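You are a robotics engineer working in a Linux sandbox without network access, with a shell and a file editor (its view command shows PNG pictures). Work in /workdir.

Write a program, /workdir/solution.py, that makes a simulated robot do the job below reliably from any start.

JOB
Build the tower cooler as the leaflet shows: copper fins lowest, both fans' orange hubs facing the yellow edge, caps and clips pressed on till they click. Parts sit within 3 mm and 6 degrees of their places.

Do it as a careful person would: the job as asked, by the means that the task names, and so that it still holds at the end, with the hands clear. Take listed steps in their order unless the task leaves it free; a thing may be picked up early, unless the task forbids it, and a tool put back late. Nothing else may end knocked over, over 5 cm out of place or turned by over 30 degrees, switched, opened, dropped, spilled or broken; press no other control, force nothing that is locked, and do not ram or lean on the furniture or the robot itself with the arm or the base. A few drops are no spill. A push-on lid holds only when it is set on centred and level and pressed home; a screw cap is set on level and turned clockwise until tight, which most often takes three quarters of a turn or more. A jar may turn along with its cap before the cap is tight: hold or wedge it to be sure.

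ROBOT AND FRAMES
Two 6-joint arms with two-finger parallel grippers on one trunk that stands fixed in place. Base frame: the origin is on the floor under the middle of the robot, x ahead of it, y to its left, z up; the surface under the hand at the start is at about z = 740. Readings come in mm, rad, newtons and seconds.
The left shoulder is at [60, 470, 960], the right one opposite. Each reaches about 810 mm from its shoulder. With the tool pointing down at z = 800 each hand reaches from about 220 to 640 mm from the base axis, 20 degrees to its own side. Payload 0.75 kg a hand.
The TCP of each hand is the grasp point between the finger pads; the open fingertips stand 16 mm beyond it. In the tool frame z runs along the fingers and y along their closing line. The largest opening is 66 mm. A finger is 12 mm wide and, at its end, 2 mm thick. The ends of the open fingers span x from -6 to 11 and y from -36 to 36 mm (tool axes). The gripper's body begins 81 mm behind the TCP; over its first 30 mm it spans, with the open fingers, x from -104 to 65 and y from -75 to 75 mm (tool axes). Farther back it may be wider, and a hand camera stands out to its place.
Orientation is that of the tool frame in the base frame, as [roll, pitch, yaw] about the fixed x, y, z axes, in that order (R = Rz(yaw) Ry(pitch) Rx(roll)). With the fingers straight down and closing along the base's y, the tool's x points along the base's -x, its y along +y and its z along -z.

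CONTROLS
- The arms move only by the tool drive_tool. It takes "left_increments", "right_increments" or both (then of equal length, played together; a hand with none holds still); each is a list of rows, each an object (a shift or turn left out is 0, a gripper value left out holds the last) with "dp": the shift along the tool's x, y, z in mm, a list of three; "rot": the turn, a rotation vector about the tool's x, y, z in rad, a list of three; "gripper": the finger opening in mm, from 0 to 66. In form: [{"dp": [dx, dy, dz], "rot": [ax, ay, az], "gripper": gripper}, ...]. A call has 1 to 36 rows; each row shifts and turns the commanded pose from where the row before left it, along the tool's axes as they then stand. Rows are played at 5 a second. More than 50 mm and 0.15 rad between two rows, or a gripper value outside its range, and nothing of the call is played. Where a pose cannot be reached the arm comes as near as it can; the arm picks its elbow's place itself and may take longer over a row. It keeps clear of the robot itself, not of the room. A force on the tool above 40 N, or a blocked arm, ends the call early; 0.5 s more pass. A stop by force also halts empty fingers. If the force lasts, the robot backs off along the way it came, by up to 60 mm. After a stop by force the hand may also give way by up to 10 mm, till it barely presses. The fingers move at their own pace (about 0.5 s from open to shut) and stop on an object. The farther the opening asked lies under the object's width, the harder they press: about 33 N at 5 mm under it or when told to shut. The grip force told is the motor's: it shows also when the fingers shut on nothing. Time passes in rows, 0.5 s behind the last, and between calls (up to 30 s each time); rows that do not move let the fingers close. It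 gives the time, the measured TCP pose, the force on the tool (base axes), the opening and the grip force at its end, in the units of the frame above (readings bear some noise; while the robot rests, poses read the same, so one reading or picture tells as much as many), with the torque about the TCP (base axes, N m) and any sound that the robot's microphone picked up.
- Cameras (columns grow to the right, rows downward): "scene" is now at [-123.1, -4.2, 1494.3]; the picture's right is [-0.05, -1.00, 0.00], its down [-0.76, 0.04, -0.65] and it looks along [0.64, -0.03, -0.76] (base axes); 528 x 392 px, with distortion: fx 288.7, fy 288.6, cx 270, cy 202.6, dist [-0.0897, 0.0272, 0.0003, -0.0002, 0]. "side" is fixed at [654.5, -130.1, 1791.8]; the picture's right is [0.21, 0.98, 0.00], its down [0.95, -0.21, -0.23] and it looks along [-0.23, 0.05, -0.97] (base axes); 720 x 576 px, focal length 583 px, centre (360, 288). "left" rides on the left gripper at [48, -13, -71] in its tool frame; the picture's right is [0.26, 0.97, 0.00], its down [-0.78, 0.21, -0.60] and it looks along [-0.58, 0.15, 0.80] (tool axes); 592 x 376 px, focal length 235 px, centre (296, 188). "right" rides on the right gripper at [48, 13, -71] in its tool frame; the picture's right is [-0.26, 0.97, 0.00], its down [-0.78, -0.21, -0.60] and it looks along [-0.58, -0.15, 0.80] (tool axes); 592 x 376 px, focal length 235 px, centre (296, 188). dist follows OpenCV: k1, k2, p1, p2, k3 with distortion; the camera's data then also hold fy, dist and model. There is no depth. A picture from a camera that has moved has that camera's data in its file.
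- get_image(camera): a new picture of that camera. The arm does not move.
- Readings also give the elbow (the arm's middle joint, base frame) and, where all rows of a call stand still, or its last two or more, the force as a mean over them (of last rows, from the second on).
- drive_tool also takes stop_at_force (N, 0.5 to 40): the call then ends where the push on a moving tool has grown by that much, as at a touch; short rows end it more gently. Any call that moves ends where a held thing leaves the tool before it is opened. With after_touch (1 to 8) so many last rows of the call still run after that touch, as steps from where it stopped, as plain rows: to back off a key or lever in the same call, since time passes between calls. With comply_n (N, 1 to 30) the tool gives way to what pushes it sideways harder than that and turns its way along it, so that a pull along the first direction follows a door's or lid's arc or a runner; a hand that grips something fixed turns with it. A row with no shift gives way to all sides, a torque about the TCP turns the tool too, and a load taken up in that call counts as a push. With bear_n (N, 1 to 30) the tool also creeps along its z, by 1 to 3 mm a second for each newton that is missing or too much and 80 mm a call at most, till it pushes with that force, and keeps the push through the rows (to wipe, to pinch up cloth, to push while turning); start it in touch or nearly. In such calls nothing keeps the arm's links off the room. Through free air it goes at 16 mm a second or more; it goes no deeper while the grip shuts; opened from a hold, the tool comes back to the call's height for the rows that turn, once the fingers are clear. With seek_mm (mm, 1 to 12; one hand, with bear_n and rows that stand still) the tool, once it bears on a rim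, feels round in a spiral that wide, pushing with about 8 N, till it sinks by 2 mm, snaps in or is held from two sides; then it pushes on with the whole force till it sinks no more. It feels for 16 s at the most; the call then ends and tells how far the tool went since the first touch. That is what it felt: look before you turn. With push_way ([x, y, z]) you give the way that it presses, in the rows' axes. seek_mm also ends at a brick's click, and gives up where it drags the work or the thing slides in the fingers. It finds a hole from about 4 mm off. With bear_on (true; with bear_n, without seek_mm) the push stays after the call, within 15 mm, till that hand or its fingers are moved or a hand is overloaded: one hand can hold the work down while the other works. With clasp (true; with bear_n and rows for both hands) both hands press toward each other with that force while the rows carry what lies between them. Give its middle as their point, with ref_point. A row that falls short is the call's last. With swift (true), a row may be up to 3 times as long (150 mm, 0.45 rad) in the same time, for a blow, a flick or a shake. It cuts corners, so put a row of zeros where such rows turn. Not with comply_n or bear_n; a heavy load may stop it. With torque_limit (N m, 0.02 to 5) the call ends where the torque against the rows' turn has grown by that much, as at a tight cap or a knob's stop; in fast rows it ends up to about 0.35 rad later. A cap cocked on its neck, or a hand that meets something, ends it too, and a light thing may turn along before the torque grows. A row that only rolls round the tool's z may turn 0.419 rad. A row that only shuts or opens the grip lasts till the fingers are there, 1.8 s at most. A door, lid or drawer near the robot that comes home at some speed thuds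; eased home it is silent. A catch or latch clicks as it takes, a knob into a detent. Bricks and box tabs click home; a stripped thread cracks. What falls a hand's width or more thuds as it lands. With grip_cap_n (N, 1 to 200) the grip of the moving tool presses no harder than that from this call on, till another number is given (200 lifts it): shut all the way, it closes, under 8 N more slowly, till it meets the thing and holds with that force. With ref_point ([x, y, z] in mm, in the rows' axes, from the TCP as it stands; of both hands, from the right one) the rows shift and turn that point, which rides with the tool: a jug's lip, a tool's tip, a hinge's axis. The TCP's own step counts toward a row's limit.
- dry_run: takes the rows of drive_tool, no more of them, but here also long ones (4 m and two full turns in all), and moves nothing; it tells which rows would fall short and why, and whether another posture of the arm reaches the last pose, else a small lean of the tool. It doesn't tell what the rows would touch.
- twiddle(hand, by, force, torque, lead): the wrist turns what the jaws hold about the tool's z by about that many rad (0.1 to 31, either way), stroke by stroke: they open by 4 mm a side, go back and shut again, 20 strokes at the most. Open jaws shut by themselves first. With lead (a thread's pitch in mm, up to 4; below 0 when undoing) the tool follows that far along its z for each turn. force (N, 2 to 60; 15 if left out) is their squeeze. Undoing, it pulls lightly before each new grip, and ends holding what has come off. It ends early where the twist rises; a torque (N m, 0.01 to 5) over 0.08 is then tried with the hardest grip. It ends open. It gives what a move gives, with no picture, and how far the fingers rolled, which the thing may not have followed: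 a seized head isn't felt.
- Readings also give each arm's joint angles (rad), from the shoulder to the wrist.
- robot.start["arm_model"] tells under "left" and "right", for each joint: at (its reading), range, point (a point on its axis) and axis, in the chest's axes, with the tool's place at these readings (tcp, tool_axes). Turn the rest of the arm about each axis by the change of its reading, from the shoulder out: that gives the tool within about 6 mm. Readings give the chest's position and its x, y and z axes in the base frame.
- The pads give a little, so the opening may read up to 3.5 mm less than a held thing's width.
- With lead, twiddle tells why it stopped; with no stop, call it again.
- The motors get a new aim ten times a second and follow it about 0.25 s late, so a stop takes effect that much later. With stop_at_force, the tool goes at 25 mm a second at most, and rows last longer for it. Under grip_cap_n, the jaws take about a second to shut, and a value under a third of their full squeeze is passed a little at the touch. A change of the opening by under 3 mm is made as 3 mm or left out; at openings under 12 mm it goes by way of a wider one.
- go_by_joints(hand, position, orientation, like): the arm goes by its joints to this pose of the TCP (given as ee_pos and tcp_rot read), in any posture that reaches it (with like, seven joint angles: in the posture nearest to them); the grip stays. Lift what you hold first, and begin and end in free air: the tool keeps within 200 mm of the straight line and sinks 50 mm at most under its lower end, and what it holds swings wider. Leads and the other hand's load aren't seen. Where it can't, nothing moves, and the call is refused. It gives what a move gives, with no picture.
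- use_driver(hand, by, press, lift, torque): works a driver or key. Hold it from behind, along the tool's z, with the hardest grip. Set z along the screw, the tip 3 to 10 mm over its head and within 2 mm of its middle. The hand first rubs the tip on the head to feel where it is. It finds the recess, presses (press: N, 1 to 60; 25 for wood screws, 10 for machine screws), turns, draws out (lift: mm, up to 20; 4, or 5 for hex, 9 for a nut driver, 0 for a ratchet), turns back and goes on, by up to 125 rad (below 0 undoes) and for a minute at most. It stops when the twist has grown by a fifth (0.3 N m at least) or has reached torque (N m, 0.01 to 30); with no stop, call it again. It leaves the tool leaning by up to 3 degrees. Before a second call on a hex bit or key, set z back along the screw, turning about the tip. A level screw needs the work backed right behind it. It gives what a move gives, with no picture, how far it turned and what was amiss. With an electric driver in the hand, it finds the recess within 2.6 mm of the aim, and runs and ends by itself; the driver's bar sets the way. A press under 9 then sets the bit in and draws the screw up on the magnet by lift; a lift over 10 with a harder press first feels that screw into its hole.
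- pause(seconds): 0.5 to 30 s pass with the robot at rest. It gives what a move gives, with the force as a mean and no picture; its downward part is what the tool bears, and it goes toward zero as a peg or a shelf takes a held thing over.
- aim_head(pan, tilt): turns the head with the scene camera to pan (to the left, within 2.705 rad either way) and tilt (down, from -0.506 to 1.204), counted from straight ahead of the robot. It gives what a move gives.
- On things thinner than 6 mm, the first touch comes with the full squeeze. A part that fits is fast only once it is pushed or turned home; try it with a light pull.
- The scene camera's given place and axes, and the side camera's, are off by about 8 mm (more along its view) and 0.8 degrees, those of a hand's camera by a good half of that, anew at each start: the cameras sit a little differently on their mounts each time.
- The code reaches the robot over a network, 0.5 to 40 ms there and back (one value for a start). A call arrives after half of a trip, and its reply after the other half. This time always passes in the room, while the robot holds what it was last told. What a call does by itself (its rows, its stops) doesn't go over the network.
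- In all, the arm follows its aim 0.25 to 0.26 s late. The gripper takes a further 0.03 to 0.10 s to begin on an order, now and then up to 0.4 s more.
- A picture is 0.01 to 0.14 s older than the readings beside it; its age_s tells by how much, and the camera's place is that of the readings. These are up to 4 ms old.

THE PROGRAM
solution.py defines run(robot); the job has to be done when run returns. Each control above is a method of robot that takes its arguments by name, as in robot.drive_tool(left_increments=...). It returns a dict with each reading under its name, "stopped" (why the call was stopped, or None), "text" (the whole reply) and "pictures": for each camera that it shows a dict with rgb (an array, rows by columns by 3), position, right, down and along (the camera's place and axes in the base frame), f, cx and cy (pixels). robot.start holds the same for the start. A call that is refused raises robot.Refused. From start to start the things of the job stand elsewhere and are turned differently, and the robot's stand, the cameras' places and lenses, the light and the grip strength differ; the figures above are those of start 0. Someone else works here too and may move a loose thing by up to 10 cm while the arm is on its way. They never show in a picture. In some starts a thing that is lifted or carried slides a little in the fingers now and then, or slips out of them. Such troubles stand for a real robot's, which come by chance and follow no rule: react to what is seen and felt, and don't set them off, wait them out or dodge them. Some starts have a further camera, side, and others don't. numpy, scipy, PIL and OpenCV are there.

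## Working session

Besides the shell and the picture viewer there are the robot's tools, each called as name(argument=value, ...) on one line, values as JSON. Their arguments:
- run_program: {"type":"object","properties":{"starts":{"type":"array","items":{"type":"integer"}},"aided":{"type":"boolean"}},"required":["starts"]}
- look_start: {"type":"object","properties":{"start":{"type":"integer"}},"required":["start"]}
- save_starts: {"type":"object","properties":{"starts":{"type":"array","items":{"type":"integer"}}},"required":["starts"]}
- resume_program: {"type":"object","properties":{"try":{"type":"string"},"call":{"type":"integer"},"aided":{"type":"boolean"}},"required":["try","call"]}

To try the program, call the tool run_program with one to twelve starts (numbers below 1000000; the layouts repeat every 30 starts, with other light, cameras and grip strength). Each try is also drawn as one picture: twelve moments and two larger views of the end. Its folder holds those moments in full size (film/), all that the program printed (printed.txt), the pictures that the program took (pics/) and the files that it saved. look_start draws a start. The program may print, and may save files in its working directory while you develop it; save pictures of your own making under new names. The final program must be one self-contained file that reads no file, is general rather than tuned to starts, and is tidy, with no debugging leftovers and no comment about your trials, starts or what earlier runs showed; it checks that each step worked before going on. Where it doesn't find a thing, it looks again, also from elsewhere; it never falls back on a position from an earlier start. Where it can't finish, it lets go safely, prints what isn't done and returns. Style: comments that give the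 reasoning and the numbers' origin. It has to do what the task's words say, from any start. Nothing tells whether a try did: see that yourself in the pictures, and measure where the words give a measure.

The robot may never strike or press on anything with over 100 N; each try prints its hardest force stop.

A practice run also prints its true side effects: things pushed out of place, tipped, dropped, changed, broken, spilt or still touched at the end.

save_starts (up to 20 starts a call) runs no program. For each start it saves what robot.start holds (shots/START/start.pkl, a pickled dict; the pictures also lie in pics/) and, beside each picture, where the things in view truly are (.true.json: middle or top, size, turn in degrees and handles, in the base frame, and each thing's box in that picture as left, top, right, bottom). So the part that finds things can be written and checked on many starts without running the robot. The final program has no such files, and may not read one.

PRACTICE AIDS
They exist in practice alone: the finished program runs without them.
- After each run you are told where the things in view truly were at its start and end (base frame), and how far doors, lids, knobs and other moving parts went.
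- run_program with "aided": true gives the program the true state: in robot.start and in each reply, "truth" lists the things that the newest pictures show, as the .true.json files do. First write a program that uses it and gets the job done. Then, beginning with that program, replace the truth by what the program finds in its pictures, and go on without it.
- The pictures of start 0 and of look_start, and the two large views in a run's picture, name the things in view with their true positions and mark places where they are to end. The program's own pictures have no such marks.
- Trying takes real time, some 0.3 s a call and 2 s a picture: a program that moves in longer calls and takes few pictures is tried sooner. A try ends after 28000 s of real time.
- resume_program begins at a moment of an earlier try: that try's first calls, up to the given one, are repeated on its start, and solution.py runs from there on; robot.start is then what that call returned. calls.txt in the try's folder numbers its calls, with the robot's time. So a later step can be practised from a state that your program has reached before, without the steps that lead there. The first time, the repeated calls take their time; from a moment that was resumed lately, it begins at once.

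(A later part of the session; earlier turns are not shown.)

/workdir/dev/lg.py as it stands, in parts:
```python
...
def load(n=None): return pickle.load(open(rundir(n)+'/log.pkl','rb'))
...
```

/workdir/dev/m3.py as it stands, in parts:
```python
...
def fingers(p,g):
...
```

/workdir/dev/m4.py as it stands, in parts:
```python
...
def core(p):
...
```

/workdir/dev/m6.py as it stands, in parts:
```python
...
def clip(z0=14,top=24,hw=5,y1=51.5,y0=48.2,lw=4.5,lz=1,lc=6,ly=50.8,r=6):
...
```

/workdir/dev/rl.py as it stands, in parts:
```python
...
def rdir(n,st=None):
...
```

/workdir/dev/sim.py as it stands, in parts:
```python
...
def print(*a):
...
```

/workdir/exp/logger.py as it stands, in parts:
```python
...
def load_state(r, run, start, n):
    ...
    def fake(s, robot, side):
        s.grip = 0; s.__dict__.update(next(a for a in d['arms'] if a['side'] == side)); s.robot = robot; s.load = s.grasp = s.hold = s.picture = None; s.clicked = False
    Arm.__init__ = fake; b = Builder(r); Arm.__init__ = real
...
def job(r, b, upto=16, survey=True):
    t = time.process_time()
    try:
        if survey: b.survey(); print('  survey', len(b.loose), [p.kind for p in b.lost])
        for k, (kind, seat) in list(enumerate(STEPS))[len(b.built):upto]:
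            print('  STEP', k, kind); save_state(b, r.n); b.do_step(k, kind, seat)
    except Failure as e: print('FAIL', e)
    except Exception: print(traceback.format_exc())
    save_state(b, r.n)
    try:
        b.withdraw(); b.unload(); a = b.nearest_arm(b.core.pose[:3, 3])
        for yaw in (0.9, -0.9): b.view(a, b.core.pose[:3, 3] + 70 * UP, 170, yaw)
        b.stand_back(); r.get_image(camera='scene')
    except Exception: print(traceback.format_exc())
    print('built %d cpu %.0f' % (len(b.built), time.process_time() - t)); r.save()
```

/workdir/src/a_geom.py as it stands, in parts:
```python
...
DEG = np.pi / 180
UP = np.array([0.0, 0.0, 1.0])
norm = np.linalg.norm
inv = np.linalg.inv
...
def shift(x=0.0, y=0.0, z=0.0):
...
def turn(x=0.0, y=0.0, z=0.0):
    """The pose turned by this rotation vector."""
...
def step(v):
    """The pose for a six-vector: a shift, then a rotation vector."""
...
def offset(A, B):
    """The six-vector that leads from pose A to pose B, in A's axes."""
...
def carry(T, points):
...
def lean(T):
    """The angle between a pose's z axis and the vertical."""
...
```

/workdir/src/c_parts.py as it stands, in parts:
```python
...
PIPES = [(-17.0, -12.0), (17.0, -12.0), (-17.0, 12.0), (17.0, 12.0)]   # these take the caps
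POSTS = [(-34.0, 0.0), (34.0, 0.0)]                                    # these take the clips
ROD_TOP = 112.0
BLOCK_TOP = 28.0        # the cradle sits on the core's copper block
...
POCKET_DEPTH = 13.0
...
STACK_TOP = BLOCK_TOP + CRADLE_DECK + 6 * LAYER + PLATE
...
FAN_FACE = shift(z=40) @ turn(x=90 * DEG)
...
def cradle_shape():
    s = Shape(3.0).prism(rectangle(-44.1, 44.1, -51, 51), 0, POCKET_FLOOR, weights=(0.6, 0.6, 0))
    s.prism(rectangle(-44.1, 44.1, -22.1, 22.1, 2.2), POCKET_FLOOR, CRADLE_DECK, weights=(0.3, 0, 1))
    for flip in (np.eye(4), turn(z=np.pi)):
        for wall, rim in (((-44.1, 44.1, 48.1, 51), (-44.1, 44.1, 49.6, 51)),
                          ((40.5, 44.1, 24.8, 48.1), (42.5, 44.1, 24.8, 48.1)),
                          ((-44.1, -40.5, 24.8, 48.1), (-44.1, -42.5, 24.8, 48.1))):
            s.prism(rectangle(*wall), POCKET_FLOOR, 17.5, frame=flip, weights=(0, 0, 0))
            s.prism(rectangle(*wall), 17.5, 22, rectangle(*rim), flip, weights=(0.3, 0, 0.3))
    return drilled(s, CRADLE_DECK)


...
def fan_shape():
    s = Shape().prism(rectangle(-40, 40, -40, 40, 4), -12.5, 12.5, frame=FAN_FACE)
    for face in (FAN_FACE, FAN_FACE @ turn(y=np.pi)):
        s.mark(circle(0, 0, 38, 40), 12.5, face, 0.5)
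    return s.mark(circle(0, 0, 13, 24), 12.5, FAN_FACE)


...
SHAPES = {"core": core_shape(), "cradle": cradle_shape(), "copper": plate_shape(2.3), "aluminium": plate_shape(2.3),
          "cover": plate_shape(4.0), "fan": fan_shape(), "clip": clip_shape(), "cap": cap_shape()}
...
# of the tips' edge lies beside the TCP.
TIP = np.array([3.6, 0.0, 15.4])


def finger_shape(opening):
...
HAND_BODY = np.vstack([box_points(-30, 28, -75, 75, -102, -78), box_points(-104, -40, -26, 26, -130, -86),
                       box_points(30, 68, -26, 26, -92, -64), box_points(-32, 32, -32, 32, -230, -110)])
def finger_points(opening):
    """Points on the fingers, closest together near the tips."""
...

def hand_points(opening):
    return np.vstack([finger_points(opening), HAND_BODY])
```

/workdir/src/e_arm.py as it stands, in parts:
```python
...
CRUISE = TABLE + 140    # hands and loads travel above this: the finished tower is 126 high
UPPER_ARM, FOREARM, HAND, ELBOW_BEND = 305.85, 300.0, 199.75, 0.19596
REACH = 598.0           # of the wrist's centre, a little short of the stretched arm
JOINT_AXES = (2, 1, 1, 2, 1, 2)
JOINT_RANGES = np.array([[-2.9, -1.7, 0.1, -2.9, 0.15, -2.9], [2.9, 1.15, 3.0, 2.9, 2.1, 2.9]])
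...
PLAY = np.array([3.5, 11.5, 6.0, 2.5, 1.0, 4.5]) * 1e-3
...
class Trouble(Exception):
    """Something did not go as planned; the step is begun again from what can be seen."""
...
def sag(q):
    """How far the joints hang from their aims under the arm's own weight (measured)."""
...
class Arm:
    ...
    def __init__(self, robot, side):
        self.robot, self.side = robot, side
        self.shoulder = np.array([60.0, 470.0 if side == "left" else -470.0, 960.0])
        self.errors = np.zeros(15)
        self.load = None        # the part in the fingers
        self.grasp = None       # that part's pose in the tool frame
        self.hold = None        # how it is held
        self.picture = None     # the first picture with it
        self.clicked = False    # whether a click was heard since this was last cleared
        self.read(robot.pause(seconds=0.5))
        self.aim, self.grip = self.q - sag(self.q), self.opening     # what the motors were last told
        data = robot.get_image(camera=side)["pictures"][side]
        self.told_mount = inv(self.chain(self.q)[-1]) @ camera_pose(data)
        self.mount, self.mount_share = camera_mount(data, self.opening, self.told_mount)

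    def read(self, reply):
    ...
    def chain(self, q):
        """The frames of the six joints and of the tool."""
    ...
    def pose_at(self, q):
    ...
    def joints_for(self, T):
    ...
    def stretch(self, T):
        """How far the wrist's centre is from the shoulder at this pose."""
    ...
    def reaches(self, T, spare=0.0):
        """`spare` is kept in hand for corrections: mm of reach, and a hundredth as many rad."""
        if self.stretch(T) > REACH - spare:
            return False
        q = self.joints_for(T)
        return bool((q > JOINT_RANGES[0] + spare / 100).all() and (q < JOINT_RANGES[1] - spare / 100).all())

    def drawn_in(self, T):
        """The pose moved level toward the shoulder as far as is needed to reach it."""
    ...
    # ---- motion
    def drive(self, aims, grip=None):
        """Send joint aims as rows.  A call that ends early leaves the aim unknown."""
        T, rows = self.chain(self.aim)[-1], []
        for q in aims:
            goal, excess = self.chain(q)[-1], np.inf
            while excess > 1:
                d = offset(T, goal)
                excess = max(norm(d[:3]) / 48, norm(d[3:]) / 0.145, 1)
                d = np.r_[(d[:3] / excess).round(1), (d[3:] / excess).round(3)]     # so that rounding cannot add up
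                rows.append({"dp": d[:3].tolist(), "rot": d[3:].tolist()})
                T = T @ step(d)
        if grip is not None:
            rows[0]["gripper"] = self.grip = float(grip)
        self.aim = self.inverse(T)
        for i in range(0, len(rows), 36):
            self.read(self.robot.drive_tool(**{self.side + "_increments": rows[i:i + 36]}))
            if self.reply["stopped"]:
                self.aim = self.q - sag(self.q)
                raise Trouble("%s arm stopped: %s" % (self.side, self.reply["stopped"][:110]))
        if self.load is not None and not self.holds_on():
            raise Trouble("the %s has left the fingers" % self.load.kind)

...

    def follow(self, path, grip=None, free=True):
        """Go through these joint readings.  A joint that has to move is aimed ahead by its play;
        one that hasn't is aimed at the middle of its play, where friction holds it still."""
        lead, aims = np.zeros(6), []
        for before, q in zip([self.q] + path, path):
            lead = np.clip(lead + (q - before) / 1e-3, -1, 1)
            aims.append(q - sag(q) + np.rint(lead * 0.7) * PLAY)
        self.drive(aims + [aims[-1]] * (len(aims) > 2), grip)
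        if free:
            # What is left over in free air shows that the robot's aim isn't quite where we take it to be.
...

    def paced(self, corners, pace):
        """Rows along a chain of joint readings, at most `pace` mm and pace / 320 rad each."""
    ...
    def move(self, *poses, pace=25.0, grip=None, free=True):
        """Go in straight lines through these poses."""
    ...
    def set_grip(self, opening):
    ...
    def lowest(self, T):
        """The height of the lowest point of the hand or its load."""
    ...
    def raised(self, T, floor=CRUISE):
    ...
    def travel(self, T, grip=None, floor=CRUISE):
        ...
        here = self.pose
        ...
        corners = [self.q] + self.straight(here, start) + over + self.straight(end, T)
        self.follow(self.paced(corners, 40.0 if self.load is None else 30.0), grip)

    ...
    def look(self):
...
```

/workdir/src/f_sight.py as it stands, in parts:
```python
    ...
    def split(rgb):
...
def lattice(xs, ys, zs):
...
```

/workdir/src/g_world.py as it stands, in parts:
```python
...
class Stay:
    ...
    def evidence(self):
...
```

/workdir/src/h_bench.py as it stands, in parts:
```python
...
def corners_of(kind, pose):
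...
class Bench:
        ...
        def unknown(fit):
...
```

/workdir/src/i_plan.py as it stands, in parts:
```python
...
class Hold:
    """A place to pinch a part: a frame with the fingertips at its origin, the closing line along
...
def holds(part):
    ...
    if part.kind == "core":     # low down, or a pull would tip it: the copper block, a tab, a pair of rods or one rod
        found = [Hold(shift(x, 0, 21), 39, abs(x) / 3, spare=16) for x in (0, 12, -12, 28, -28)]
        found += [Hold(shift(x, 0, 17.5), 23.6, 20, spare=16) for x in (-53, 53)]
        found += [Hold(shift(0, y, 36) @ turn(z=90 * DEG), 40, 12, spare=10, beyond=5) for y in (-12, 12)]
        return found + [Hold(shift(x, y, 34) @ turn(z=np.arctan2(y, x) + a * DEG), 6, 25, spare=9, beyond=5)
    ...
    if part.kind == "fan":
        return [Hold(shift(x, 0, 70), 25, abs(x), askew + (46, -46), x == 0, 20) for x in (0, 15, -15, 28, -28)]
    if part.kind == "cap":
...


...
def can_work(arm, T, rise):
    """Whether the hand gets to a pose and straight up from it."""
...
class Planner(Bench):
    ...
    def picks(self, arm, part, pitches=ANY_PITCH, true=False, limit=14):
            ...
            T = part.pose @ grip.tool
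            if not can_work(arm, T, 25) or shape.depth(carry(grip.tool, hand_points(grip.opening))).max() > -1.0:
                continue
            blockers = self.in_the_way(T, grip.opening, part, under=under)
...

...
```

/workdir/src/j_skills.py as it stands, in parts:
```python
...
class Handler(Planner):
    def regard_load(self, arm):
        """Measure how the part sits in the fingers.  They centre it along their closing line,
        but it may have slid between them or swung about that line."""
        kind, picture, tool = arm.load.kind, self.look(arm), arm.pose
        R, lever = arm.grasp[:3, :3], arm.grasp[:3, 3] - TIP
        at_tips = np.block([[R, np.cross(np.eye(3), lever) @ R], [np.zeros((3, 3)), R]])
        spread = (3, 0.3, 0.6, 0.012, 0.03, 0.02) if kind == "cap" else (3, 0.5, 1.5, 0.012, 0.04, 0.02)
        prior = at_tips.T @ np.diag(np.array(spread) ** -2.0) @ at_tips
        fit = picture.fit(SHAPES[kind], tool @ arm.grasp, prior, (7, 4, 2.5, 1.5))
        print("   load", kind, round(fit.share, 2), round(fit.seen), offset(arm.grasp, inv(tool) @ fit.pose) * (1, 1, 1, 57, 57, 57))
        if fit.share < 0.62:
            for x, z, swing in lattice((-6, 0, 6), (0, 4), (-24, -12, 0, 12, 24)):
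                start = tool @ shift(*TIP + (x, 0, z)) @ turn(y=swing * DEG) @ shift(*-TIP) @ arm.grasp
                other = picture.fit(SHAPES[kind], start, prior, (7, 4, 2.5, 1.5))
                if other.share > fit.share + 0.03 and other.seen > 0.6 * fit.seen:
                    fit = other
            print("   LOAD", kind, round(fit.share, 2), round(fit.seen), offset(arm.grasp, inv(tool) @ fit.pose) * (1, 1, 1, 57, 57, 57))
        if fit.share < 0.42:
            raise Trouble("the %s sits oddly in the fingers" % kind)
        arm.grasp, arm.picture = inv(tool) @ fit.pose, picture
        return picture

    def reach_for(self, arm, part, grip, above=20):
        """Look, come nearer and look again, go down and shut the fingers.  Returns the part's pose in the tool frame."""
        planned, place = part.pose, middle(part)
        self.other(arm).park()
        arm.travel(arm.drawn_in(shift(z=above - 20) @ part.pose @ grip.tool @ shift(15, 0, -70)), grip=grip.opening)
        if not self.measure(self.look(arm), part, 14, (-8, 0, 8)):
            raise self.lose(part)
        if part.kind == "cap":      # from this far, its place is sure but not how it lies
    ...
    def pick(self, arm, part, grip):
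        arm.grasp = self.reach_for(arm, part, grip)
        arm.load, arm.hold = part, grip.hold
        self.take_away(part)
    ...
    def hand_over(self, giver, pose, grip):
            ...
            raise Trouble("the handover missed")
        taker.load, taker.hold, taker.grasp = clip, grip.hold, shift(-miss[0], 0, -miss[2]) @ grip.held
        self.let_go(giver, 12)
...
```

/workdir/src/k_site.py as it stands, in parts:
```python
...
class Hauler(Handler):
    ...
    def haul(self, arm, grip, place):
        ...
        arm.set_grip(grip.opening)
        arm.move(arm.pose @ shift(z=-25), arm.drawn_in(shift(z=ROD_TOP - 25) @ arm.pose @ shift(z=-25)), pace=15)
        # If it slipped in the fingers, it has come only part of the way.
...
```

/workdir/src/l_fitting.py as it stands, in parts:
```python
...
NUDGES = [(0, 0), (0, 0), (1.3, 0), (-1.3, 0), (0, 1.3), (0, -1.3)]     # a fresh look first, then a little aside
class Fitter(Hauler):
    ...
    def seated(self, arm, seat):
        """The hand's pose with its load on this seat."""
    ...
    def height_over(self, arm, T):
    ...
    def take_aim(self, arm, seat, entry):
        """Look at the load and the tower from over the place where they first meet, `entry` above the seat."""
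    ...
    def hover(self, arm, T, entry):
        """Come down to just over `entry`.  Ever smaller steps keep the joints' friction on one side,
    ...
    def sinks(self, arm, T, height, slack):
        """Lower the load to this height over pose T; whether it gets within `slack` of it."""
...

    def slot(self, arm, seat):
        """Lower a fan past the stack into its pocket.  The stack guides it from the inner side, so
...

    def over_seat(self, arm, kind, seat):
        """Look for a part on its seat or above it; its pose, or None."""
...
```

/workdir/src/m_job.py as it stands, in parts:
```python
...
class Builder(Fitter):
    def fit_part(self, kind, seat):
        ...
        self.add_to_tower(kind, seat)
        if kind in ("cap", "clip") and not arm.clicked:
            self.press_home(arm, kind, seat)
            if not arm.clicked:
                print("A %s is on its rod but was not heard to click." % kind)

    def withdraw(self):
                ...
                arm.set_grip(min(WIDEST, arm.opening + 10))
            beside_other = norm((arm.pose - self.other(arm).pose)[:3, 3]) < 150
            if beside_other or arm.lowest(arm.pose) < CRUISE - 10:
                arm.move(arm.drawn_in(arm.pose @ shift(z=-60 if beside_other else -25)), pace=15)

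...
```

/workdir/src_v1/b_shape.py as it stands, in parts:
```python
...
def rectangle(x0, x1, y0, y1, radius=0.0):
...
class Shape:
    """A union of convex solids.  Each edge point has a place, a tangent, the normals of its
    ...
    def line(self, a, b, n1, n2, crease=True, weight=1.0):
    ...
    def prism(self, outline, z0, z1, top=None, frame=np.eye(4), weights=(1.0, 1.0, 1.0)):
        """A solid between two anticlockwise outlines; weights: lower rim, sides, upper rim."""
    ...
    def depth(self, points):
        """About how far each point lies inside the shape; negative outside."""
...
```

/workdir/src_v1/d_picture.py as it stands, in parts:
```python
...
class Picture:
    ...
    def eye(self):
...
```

```bash
cd /workdir && (awk '$1>=378 && $1<=393' runs/023_start16/debug.txt; awk '$1>=380 && $1<=399 || $1>=843 && $1<=856' runs/023_start5/debug.txt) | grep -v "vantage\|heights" | cut -c1-100 | sed 's/  */ /g' | head -40;  python dev/cl.py 23 5 836 846 | cut -c1-110; python dev/cl.py 23 16 378 392 | cut -c1-110
```

```text
 378 hover h 4.5 miss [ 0.12 -0.05 3.92]
 379 sinks to 2.0: 5.3 [-3.22 -0.44 0.02 -0.57 -0.12] False
 380 push 4 [ 1.08 1.19 -0.79] [2.4, 5.7, 3.0] 11.0 False
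 381 push 8 [ 0.51 -0.84 -3.41] [2.2, 3.4, 4.9] 10.9 False
 382 push 11 [-0.33 -1.71 -6.14] [2.7, 4.0, 4.7] 10.7 False
 383 push 14 [ 0.04 -1.92 -6.72] [4.3, 6.4, 5.8] 10.7 False
 387 measure core 0.84 398 [ 0.53 -0.04 0.75 -0.03 -0.06 0.18] [0.5 0. 0.33]
 387 over_seat cap 0.92 70 0 [-0.89 0.09 1.68 0.26 0.73 -0. ]
 384 hover h 2 miss [-0.75 -1.67 1.32]
 385 sinks to 2.0: 4.1 [-0.91 -0.03 0.08 -0. -0.16] False
 386 push 4 [ 0.54 1.12 -1.53] [1.4, 3.1, 1.3] 10.8 False
 387 push 8 [ 0.63 1.03 -2.23] [3.3, 5.3, 3.4] 10.8 False
 388 push 11 [ 0.99 0.83 -5.14] [3.4, 6.2, 3.4] 10.8 False
 389 push 14 [ 0.8 0.43 -6.42] [3.3, 6.0, 5.8] 10.8 False
 393 measure core 0.76 330 [ 0.35 0.14 -0.08 -0.07 -0.14 -0.11] [0. 0.14 0.58]
 393 over_seat cap 0.88 77 0 [-0.85 0.12 1.95 -0.02 0.39 0.01]
 843 Once more, as the right arm cannot reach a pose.
 846 measure clip 0.79 144 [-0.13 3.21 1.1 -0.68 1.57 4.13] [0.7 0.89]
 848 measure clip 0.76 152 [-1.61 -1.04 -0.25 0.28 3.65 -0.7 ] [0.85 0.83]
 853 pick clip right pitch 22 skew -12 miss [-2.8 -0.58 -2.41] width 8.9 9.3 32.9
 855 load clip 0.78 91 [-2.64 0.01 0.57 0.23 0.27 0.81]
 855 meeting right [380. 80. 950.] 40.0 45.0
836 l 1 d [ -2.7  -0.5 -29.9] pos [332.7, 44.9, 904.9] F [0.7, 0.2, -1.7] w 0.0 26.0   
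837 l 17 d [106.8 471.5 -57.5] pos [266.1, 513.0, 962.6] F [2.3, -0.1, 0.4] w 0.0 25.8   
838 r 19 d [-154.3  276.4  167.3] pos [637.5, -336.4, 830.4] F [1.5, 0.2, 1.0] w 23.8 0.1   
839 pic right
840 r 6 d [-12.8   3.3  45.5] pos [638.2, -341.4, 781.6] F [-2.6, -0.2, 1.3] w 23.8 0.0   
841 pic right
842 r 5 d [-4.1 -0.5  8.4] pos [633.9, -338.7, 770.4] F [-7.2, -1.0, 1.6] w 23.8 0.1   
843 r 1 d [-2.9  3.2  6.5] pos [636.6, -339.9, 762.3] F [-7.4, -0.9, 1.0] w 23.8 0.1   
844 r 5 d [  2.3  -1.9 -34.4] pos [633.5, -344.7, 781.7] F [0.6, 0.8, -1.4] w 23.8 0.1   
845 r 33 d [ 39.2 -47.1 -38.6] pos [631.6, -374.9, 830.4] F [0.9, 0.6, 1.9] w 23.8 0.1   
846 pic right
378 r 1 d [0.7 2.1 1.7] pos [301.6, -12.0, 871.0] F [0.9, 1.1, 0.5] w 11.0 23.8   
379 r 5 d [ 3.2 -0.   9.5] pos [302.3, -10.8, 864.2] F [1.5, 2.4, 1.7] w 11.0 23.9   
380 r 2 d [ 2.7 -1.4 -0.2] pos [302.3, -10.7, 863.4] F [2.4, 5.7, 3.0] w 11.0 23.5   
381 r 2 d [6.7 0.5 6.5] pos [301.8, -12.8, 860.9] F [2.2, 3.4, 4.9] w 10.9 23.9   
382 r 2 d [3.7 0.3 3.5] pos [300.9, -13.7, 858.2] F [2.7, 4.0, 4.7] w 10.7 23.8   
383 r 2 d [3.8 0.3 3.4] pos [301.2, -13.9, 857.6] F [4.3, 6.4, 5.8] w 10.7 23.9   
384 r 2 d [-18.7  -2.2 -17.6] pos [301.0, -13.6, 857.8] F [-0.4, 0.8, 0.4] w 10.7 23.9   
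385 r 4 d [0. 0. 0.] pos [300.7, -13.7, 857.9] F [1.2, 0.4, -0.2] w 19.7 0.1   
386 r 1 d [-15.9   0.4 -34.1] pos [302.7, -12.4, 887.0] F [0.6, 0.4, -0.6] w 19.7 0.0   
387 pic right
388 r 1 d [2.7 0.3 9.5] pos [302.2, -10.0, 889.9] F [-2.0, -2.9, 0.9] w 0.0 19.2   
389 r 1 d [5.4 1.  5.9] pos [302.8, -9.3, 888.0] F [0.7, 1.2, 1.0] w 0.0 18.7   
390 r 1 d [2.5 0.3 5.7] pos [303.5, -11.0, 880.8] F [0.2, -0.2, 0.8] w 0.0 19.3   
391 r 1 d [-4.4 -0.1  0.2] pos [300.9, -9.9, 877.1] F [-1.4, -3.0, 0.5] w 0.0 18.7   
392 r 1 d [ 2.1 -1.7 -1.5] pos [300.9, -8.8, 877.3] F [1.6, 1.7, 0.1] w 0.0 19.2   
```

```bash
cd /workdir && for s in 5 16 18 29; do grep "over_seat cap" runs/023_start$s/debug.txt | sed 's/\[/ /; s/\]/ /' | awk -v s=$s '{printf "%s:%s z=%s | ", s,$1,$9}'; echo; done; python - <<'E' | head -30
import sys; sys.path.insert(0,'dev')
from rl import *
for st,a,b in ((16,378,416),(5,384,426)):
  L=pickle.load(open(rdir(23,st)+'/log.pkl','rb')); last=None; o=[]
  for e in L:
    if a<=e['n']<=b and e['name']!='get_image':
        T=e['out'].get('truth') or []; f=[(t['centre'][2],t['foot_top_z'],t['tilt']) for t in T if t['name']=='pipe cap' and t['centre'][2]>800]
        if f!=last: print(st,e['n'],f); last=f
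        h='right' if 'right_increments' in e['kw'] else 'left'; o.append('%d:%.1f'%(e['n'],e['out'][h+'_ee_pos'][2]))
  print(' '.join(o))
print([t for t in T if t['name']=='pipe cap'][0])
E
```

```text
5:365 z=1.71 | 5:393 z=1.95 | 5:454 z=0.86 | 5:500 z=1.17 | 
16:301 z=0.16 | 16:326 z=1.92 | 16:361 z=0.99 | 16:387 z=1.68 | 
18:398 z=0.64 | 18:426 z=1.2 | 18:450 z=0.2 | 18:512 z=1.91 | 
29:451 z=2.65 | 29:477 z=1.67 | 29:503 z=1.82 | 29:530 z=1.15 | 
16 378 [(864.0, [857.0, 870.0], 1), (850.0, [844.0, 856.0], 0), (850.0, [844.0, 856.0], 0), (850.0, [844.0, 856.0], 0)]
16 379 [(857.0, [851.0, 863.0], 1), (850.0, [844.0, 856.0], 0), (850.0, [844.0, 856.0], 0), (850.0, [844.0, 856.0], 0)]
16 380 [(856.0, [850.0, 863.0], 0), (850.0, [844.0, 856.0], 0), (850.0, [844.0, 856.0], 0), (850.0, [844.0, 856.0], 0)]
16 381 [(854.0, [846.0, 862.0], 14), (850.0, [844.0, 856.0], 0), (850.0, [844.0, 856.0], 0), (850.0, [844.0, 856.0], 0)]
16 382 [(852.0, [843.0, 861.0], 26), (850.0, [844.0, 856.0], 0), (850.0, [844.0, 856.0], 0), (850.0, [844.0, 856.0], 0)]
16 383 [(851.0, [842.0, 861.0], 28), (850.0, [844.0, 856.0], 0), (850.0, [844.0, 856.0], 0), (850.0, [844.0, 856.0], 0)]
16 384 [(852.0, [843.0, 861.0], 28), (850.0, [844.0, 856.0], 0), (850.0, [844.0, 856.0], 0), (850.0, [844.0, 856.0], 0)]
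16 385 [(851.0, [845.0, 858.0], 0), (850.0, [844.0, 856.0], 0), (850.0, [844.0, 856.0], 0), (850.0, [844.0, 856.0], 0)]
16 395 [(851.0, [845.0, 858.0], 1), (850.0, [844.0, 856.0], 0), (850.0, [844.0, 856.0], 0), (850.0, [844.0, 856.0], 0)]
16 396 [(849.0, [841.0, 857.0], 13), (850.0, [844.0, 856.0], 0), (850.0, [844.0, 856.0], 0), (850.0, [844.0, 856.0], 0)]
16 397 [(849.0, [841.0, 857.0], 16), (850.0, [844.0, 856.0], 0), (850.0, [844.0, 856.0], 0), (850.0, [844.0, 856.0], 0)]
16 398 [(849.0, [841.0, 857.0], 19), (850.0, [844.0, 856.0], 0), (850.0, [844.0, 856.0], 0), (850.0, [844.0, 856.0], 0)]
16 399 [(849.0, [841.0, 857.0], 20), (850.0, [844.0, 856.0], 0), (850.0, [844.0, 856.0], 0), (850.0, [844.0, 856.0], 0)]
16 400 [(849.0, [840.0, 857.0], 20), (850.0, [844.0, 856.0], 0), (850.0, [844.0, 856.0], 0), (850.0, [844.0, 856.0], 0)]
16 401 [(849.0, [842.0, 857.0], 9), (850.0, [844.0, 856.0], 0), (850.0, [844.0, 856.0], 0), (850.0, [844.0, 856.0], 0)]
16 402 [(850.0, [843.0, 856.0], 0), (850.0, [844.0, 856.0], 0), (850.0, [844.0, 856.0], 0), (850.0, [844.0, 856.0], 0)]
16 408 [(849.0, [843.0, 856.0], 4), (850.0, [844.0, 856.0], 0), (850.0, [844.0, 856.0], 0), (850.0, [844.0, 856.0], 0)]
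16 409 [(849.0, [841.0, 857.0], 15), (850.0, [844.0, 856.0], 0), (850.0, [844.0, 856.0], 0), (850.0, [844.0, 856.0], 0)]
16 410 [(849.0, [841.0, 857.0], 17), (850.0, [844.0, 856.0], 0), (850.0, [844.0, 856.0], 0), (850.0, [844.0, 856.0], 0)]
16 411 [(849.0, [841.0, 857.0], 19), (850.0, [844.0, 856.0], 0), (850.0, [844.0, 856.0], 0), (850.0, [844.0, 856.0], 0)]
16 412 [(849.0, [840.0, 857.0], 20), (850.0, [844.0, 856.0], 0), (850.0, [844.0, 856.0], 0), (850.0, [844.0, 856.0], 0)]
16 414 [(849.0, [840.0, 857.0], 21), (850.0, [844.0, 856.0], 0), (850.0, [844.0, 856.0], 0), (850.0, [844.0, 856.0], 0)]
16 415 [(849.0, [842.0, 857.0], 13), (850.0, [844.0, 856.0], 0), (850.0, [844.0, 856.0], 0), (850.0, [844.0, 856.0], 0)]
16 416 [(850.0, [843.0, 856.0], 0), (850.0, [844.0, 856.0], 0), (850.0, [844.0, 856.0], 0), (850.0, [844.0, 856.0], 0)]
378:871.0 379:864.2 380:863.4 381:860.9 382:858.2 383:857.6 384:857.8 385:857.9 386:887.0 388:889.9 389:888.0 390:880.8 391:877.1 392:877.3 393:875.0 394:873.6 395:869.7 396:866.1 397:865.7 398:865.3 399:865.0 400:864.9 401:866.6 402:884.3 403:885.4 404:883.3 405:880.2 406:876.7 407:875.0 408:867.4 409:865.9 410:865.6 411:865.3 412:865.1 413:865.0 414:864.9 415:866.2 416:884.1
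5 384 [(863.0, [856.0, 869.0], 1), (850.0, [844.0, 856.0], 0)]
5 385 [(857.0, [851.0, 864.0], 1), (850.0, [844.0, 856.0], 0)]
5 386 [(856.0, [850.0, 862.0], 1), (850.0, [844.0, 856.0], 0)]
5 387 [(855.0, [849.0, 862.0], 1), (850.0, [844.0, 856.0], 0)]
5 388 [(852.0, [846.0, 859.0], 1), (850.0, [844.0, 856.0], 0)]
```

```bash
cd /workdir && cp -r src src_v2 && python - <<'E'
import re
def sub(f,a,b,n=1):
    s=open('src/'+f).read(); assert s.count(a)>=1,(f,a); assert n!=1 or s.count(a)==1,(f,a,s.count(a)); open('src/'+f,'w').write(s.replace(a,b))
# shapes
sub('c_parts.py','''    s = Shape().prism(rectangle(-40, 40, -40, 40, 4), -12.5, 12.5, frame=FAN_FACE)''','''    """From above only the short edges tell where a fan is along its length, so they count more."""
    s = Shape().prism(rectangle(-40, 40, -40, 40, 4), -12.5, 12.5, frame=FAN_FACE, weights=(1, 3, 1))''')
sub('c_parts.py','''    for flip in (np.eye(4), turn(z=np.pi)):
        s.prism(rectangle(-5, 5, 48.2, 51.5), 5.2, 14.7''','''    for flip in (np.eye(4), turn(z=np.pi)):
        s.line(*carry(flip, [(-5, 51.5, 24), (5, 51.5, 24)]), flip[:3, 1], UP, weight=3)     # as with a fan
        s.prism(rectangle(-5, 5, 48.2, 51.5), 5.2, 14.7''')
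sub('c_parts.py','''TIP = np.array([3.6, 0.0, 15.4])
''','''TIP = np.array([3.6, 0.0, 15.4])
PALM = -73.5        # along the tool's z: where the rods' tops were felt to touch between the fingers
''')
sub('c_parts.py','''def hand_points(opening):
    return np.vstack([finger_points(opening), HAND_BODY])
''','''def hand_points(opening):
    return np.vstack([finger_points(opening), HAND_BODY])


def clears_rods(tool, opening):
    """Whether a hand with this pose on the core misses the rods, which could pass between its points."""
    axes = carry(inv(tool), [(x, y, z) for x, y in PIPES + POSTS for z in np.linspace(BLOCK_TOP, ROD_TOP, 22)])
    return finger_shape(opening).depth(axes).max() < -5.5 and (axes[np.abs(axes[:, 0]) < 72, 2] > PALM - 0.5).all()
''')
# arm
sub('e_arm.py','''JOINT_AXES = (2''','''# The robot keeps these points of a hand (x, y, z in the tool frame) at least so far ahead of its
# trunk, unless they are above it; both from dry runs.
TRUNK_LIMITS, TRUNK_TOP = np.array([(0, 0, 15, 175), (0, 75, -90, 175), (0, -75, -90, 175), (0, 0, -HAND, 210)]), 1040.0
JOINT_AXES = (2''')
sub('e_arm.py','''        if self.stretch(T) > REACH - spare:
            return False''','''        x, _, z = carry(T, TRUNK_LIMITS[:, :3]).T
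        if self.stretch(T) > REACH - spare or ((x < TRUNK_LIMITS[:, 3] + spare) & (z < TRUNK_TOP)).any():
            return False''')
sub('e_arm.py','''    def drive(self, aims, grip=None):
        """Send joint aims as rows.  A call that ends early leaves the aim unknown."""
        T, rows = self.chain(self.aim)[-1], []
        for q in aims:
            goal, excess = self.chain(q)[-1], np.inf''','''    def drive(self, aims, grip=None, delay=0):
        """Send joint aims as rows, and a new opening after `delay` of them.  A call that ends early
        or falls short leaves the aim unknown."""
        T, rows, firsts = self.chain(self.aim)[-1], [], []
        for q in aims:
            firsts.append(len(rows))
            goal, excess = self.chain(q)[-1], np.inf''')
sub('e_arm.py','''rows[0]["gripper"] = self.grip''','''rows[firsts[delay]]["gripper"] = self.grip''')
sub('e_arm.py','''            if self.reply["stopped"]:
                self.aim = self.q - sag(self.q)
                raise Trouble("%s arm stopped: %s" % (self.side, self.reply["stopped"][:110]))''','''            if self.reply["stopped"] or "out of reach" in self.reply["text"]:
                self.aim = self.q - sag(self.q)
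                raise Trouble("the %s arm %s" % (self.side, (self.reply["stopped"] or "fell short").split(";")[0]))''')
sub('e_arm.py','''    def follow(self, path, grip=None, free=True):
        """Go through these joint readings.  A joint that has to move is aimed ahead by its play;
        one that hasn't is aimed at the middle of its play, where friction holds it still."""
        lead, aims = np.zeros(6), []
        for before, q in zip([self.q] + path, path):
            lead = np.clip(lead + (q - before) / 1e-3, -1, 1)
            aims.append(q - sag(q) + np.rint(lead * 0.7) * PLAY)
        self.drive(aims + [aims[-1]] * (len(aims) > 2), grip)''','''    def follow(self, path, grip=None, free=True, delay=0, press=0.0):
        """Go through these joint readings, pressing down with so many newtons.  A joint that has to move
        or to press is aimed ahead by its play; any other at the middle of it, where friction holds it still."""
        lead, aims, strain = np.zeros(6), [], self.strain(path[0], -press * UP)
        for before, q in zip([self.q] + path, path):
            lead = np.clip(lead + (q - before) / 1e-3, -1, 1)
            aims.append(q - sag(q) + strain + np.clip(np.rint(lead * 0.7) + strain / 0.01, -1, 1) * PLAY)
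        self.drive(aims + [aims[-1]] * (len(aims) > 2), grip, delay)''')
sub('e_arm.py','''        self.follow(self.paced(corners, 40.0 if self.load is None else 30.0), grip)''','''        path = self.paced(corners, 40.0 if self.load is None else 30.0)
        # The fingers move only when they are clear of everything.
        self.follow(path, grip, delay=next((k for k, q in enumerate(path) if self.lowest(self.pose_at(q)) > floor - 15), 0))''')
sub('e_arm.py','''        self.grasp = None       # that part's pose in the tool frame
''','''        self.grasp = None       # that part's pose in the tool frame
        self.held = None        # and the pose that was planned
''')
# plan
sub('i_plan.py','''Hold(shift(x, 0, 21), 39, abs(x) / 3, spare=16) for x in (0, 12, -12, 28, -28)]''','''Hold(shift(x, 0, z), 39, abs(x) / 3, spare=16) for x, z in ((0, 23), (12, 22), (-12, 22), (22, 21), (-22, 21), (30, 21), (-30, 21))]''')
sub('i_plan.py','''Hold(shift(0, y, 36) @ turn(z=90 * DEG), 40, 12, spare=10, beyond=5)''','''Hold(shift(0, y, 36) @ turn(z=90 * DEG), 40, 20, spare=10, beyond=5)''')
sub('i_plan.py','''            if not can_work(arm, T, 25) or shape.depth(carry(grip.tool, hand_points(grip.opening))).max() > -1.0:
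                continue''','''            if (not can_work(arm, T, 25) or shape.depth(carry(grip.tool, hand_points(grip.opening))).max() > -1.0
                    or (part is self.core and not clears_rods(grip.tool, grip.opening))):
                continue''')
sub('i_plan.py','''Hold(shift(x, 0, 70), 25,''','''Hold(shift(x, 0, 72), 25,''')
# in-hand fit
s=open('src/j_skills.py').read(); a=s.index('    def regard_load'); b=s.index('    def reach_for')
s=s[:a]+'''    def regard_load(self, arm):
        """Measure how the part sits in the fingers.  They centre it and square it up along their closing
        line, but it may have slid between them or swung about that line; that is believed only on good evidence."""
        kind, picture, tool = arm.load.kind, self.look(arm), arm.pose
        R, lever = arm.grasp[:3, :3], arm.grasp[:3, 3] - TIP
        at_tips = np.block([[R, np.cross(np.eye(3), lever) @ R], [np.zeros((3, 3)), R]])
        slip = offset(shift(*TIP), arm.grasp @ inv(arm.held) @ shift(*TIP)) * (1, 0, 1, 0, 1, 0)

        def fitted(more, spread, reaches):
            start = tool @ shift(*TIP) @ step(slip + more) @ shift(*-TIP) @ arm.held
            return picture.fit(SHAPES[kind], start, at_tips.T @ np.diag(np.array(spread) ** -2.0) @ at_tips, reaches)

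        fit = fitted(0, (1.5, 0.4, 0.7, 0.01, 0.015, 0.02), (4, 2.5, 1.5))
        print("   load", kind, round(fit.share, 2), round(fit.seen), offset(arm.grasp, inv(tool) @ fit.pose) * (1, 1, 1, 57, 57, 57))
        least = fit.share + 0.1
        for x, z, swing in lattice((0, -5, 5), (0, 4, -4), (0, -7, 7, -15, 15, -26, 26)):
            if least > 0.97:
                break
            other = fitted((x, 0, z, 0, swing * DEG, 0), (3, 0.4, 1.5, 0.01, 0.06, 0.02), (7, 4, 2.5, 1.5))
            merit = other.share - (abs(x) + abs(z)) / 200 - abs(swing) / 400
            if merit > least and other.seen > 0.6 * fit.seen:
                fit, least = other, merit
                print("   LOAD", kind, round(fit.share, 2), round(fit.seen), offset(arm.grasp, inv(tool) @ fit.pose) * (1, 1, 1, 57, 57, 57))
        if fit.share < 0.4:
            raise Trouble("the %s sits oddly in the fingers" % kind)
        arm.grasp, arm.picture = inv(tool) @ fit.pose, picture
        return picture

'''+s[b:]
s=s.replace("arm.load, arm.hold = part, grip.hold","arm.load, arm.hold, arm.held = part, grip.hold, grip.held")
s=s.replace("taker.load, taker.hold, taker.grasp = clip, grip.hold, shift(-miss[0], 0, -miss[2]) @ grip.held","taker.load, taker.hold, taker.held, taker.grasp = clip, grip.hold, grip.held, shift(-miss[0], 0, -miss[2]) @ grip.held")
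open('src/j_skills.py','w').write(s)
sub('k_site.py','''        arm.move(arm.pose @ shift(z=-25), arm.drawn_in(shift(z=ROD_TOP - 25) @ arm.pose @ shift(z=-25)), pace=15)''','''        arm.move(arm.drawn_in(shift(z=ROD_TOP) @ arm.pose), pace=15)''')
sub('m_job.py','''            beside_other = norm((arm.pose - self.other(arm).pose)[:3, 3]) < 150
            if beside_other or arm.lowest(arm.pose) < CRUISE - 10:
                arm.move(arm.drawn_in(arm.pose @ shift(z=-60 if beside_other else -25)), pace=15)''','''            if norm((arm.pose - self.other(arm).pose)[:3, 3]) < 150:
                arm.move(arm.drawn_in(arm.pose @ shift(z=-60)), pace=15)
            elif arm.lowest(arm.pose) < CRUISE - 10:
                arm.move(arm.raised(arm.pose), pace=15)''')
# fitting
s=open('src/l_fitting.py').read(); a=s.index('    def slot'); b=s.index('    def over_seat')
s=s[:a]+'''    def stir(self, arm, T, force, radius):
        """Bear down from the present height over pose T and circle, which lets a load slide off a slope or a ledge."""
        T, k = shift(z=(arm.pose - T)[2, 3]) @ T, np.arange(13)
        places = radius * np.minimum(1, (12 - k) / 4)[:, None] * np.c_[np.cos(k * np.pi / 4), np.sin(k * np.pi / 4)]
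        arm.follow([arm.joints_for(shift(*place) @ T) for place in places], free=False, press=force)

    def works_down(self, arm, T, force, radius, height):
        """Stir for as long as the load keeps sinking; whether it gets down to this height over pose T."""
        stalls = 0
        while stalls < 2:
            before = self.height_over(arm, T)
            self.stir(arm, T, force, radius + stalls)
            print("   stir %.1f -> %.1f" % (before, self.height_over(arm, T)), (arm.pose - T)[:2, 3], arm.reply[arm.side + "_force"], arm.clicked)
            if self.height_over(arm, T) < height:
                return True
            stalls += before - self.height_over(arm, T) < 1
        return False

    def slot(self, arm, seat):
        """Lower a fan along the stack into its pocket.  There it has to step outward, off the deck's edge."""
        outward, entry = np.sign(seat[1, 3]), STACK_TOP - seat[2, 3]
        for along in (0, 0, 3, -3):
            self.take_aim(arm, seat, entry)
            T = self.seated(arm, shift(along, 3 * outward) @ seat)
            self.hover(arm, T, entry)
            if self.sinks(arm, T, entry - 10, 5):
                T = self.seated(arm, shift(along, -0.5 * outward) @ seat)
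                for height in (25, 12, 6, 3, -3):
                    arm.move(shift(z=POCKET_DEPTH + height) @ T, pace=12, free=False)
                if self.works_down(arm, self.seated(arm, shift(y=outward) @ seat), 4, 2, 3):
                    # A fan that rests on a corner swings in the fingers and only seems to sink.
                    self.regard_load(arm)
                    if lean(arm.pose @ arm.grasp) < 4 * DEG:
                        return
            arm.move(shift(z=entry + 18) @ T, pace=12)
        raise Trouble("the fan does not go into its pocket")

    def push(self, arm, T, forces):
        """Push straight down over pose T with each force in turn, until there is a click."""
        for force in forces:
            if arm.clicked or abs(arm.reply[arm.side + "_force"][2]) > 33:      # the robot stops itself at 40 N
                break
            q = arm.joints_for(shift(z=(arm.pose - T)[2, 3]) @ T)
            lead = arm.strain(q, -force * UP)
            arm.drive([q - sag(q) + lead + np.clip(lead / 0.01, -1, 1) * PLAY] * 2)
            print("   push", force, (arm.pose - T)[:3, 3], arm.reply[arm.side + "_force"], arm.opening, arm.clicked)
        arm.drive([arm.q - sag(arm.q)] * 2)

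    def snap_on(self, arm, seat):
        """Put a cap or a clip on its rod, and push as hard as the pads' friction allows."""
        entry = ROD_TOP - seat[2, 3]
        first = entry + 5 * (arm.load.kind == "clip")       # its legs meet the fans before that
        arm.clicked = False
        for nudge in NUDGES:
            self.take_aim(arm, seat, first)
            T = self.seated(arm, seat) @ shift(*nudge)
            self.hover(arm, T, first)
            self.sinks(arm, T, entry - 3, 0)
            if self.works_down(arm, T, 3, 1.5, 3.5) or arm.clicked:
                self.push(arm, T, (6, 9, 12, 14))
                if arm.clicked or self.height_over(arm, T) < 4:
                    return
            arm.move(shift(z=first + 18) @ T, pace=10)
        raise Trouble("the %s does not go onto its rod" % arm.load.kind)

    def press_home(self, arm, kind, seat):
        """Press on the top with the shut fingertips.  Their lower corner goes on the middle, or the part would cock."""
        pose, T = self.core.pose @ seat, self.seated(arm, seat)
        corner = min(carry(T, [TIP + (x, 0, 0.057 * x) for x in (-4.5, 4.5)]), key=lambda point: point[2])
        T = shift(*np.r_[pose[:2, 3], corners_of(kind, pose)[:, 2].max()] - corner) @ T
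        arm.move(shift(z=22) @ T, grip=0)
        self.hover(arm, T, 3)
        arm.move(T, pace=4, free=False)
        self.push(arm, T, (6, 10, 14, 18, 22, 26, 30))
        arm.move(shift(z=22) @ T)

    def tug(self, arm, seat):
        """Grip the part on its rod and pull lightly; whether it is fast.  If not, push it on afresh."""
        T = self.core.pose @ seat @ inv(arm.held)
        arm.move(shift(z=25) @ T, grip=arm.hold.width + 9)
        self.hover(arm, T, 0)
        arm.move(shift(z=0.5) @ T, free=False)
        arm.set_grip(0)
        T = arm.pose
        arm.move(shift(z=5.5) @ T, pace=3, free=False)
        rise = (arm.pose - T)[2, 3]
        print("   tug", rise, arm.opening, arm.reply[arm.side + "_force"])
        if rise > 2.5:
            self.works_down(arm, T, 3, 1, 2)
        self.push(arm, T, (6, 9, 12, 14))
        arm.set_grip(arm.hold.width + 9)
        arm.move(shift(z=25) @ T)
        return rise < 2

'''+s[b:]
open('src/l_fitting.py','w').write(s)
sub('m_job.py','''        if kind in ("cap", "clip") and not arm.clicked:
            self.press_home(arm, kind, seat)
            if not arm.clicked:
                print("A %s is on its rod but was not heard to click." % kind)
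''','''        if kind in ("cap", "clip"):
            for _ in range(3):
                if not arm.clicked:
                    self.press_home(arm, kind, seat)
                if arm.clicked or self.tug(arm, seat) or arm.clicked:
                    return
            print("A %s is on its rod but does not click." % kind)
''')
E
sed -i 's/s.load = s.grasp = s.hold/s.load = s.grasp = s.held = s.hold/; s/70 \* UP, 170, yaw/70 * UP, 230, yaw/' exp/logger.py; ls runs/023_start16/state_* runs/023_start5/state_* | tr '\n' ' '; cat exp/e13.py
```

```text
runs/023_start16/state_110.pkl runs/023_start16/state_135.pkl runs/023_start16/state_157.pkl runs/023_start16/state_181.pkl runs/023_start16/state_203.pkl runs/023_start16/state_227.pkl runs/023_start16/state_251.pkl runs/023_start16/state_274.pkl runs/023_start16/state_301.pkl runs/023_start16/state_337.pkl runs/023_start16/state_361.pkl runs/023_start16/state_40.pkl runs/023_start16/state_416.pkl runs/023_start16/state_463.pkl runs/023_start16/state_498.pkl runs/023_start16/state_541.pkl runs/023_start16/state_596.pkl runs/023_start5/state_152.pkl runs/023_start5/state_175.pkl runs/023_start5/state_199.pkl runs/023_start5/state_220.pkl runs/023_start5/state_243.pkl runs/023_start5/state_264.pkl runs/023_start5/state_288.pkl runs/023_start5/state_330.pkl runs/023_start5/state_365.pkl runs/023_start5/state_426.pkl runs/023_start5/state_45.pkl runs/023_start5/state_454.pkl runs/023_start5/state_500.pkl runs/023_start5/state_753.pkl runs/023_start5/state_782.pkl runs/023_start5/state_836.pkl runs/023_start5/state_895.pkl def run(robot):
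    r=Logged(robot); t=time.process_time()
    try:
        b=Builder(r); b.survey(); save_state(b,r.n); arm=b.arms[1]
        lying=[t for t in r.truth if t['name']=='pipe cap' and t['tilt']>20]; print(lying)
        for t in lying[:2]:
            c=np.array(t['centre']); print(r.n)
            for yaw in (0,1.2,-1.2,2.2,-2.2):
                T=arm.viewpoint(c,140,yaw,floor=TABLE+40)
                if T is not None and b.in_the_way(T,30)==[]: arm.travel(T,grip=26); arm.look()
    except Exception: print(traceback.format_exc()[-300:])
    r.save()
```

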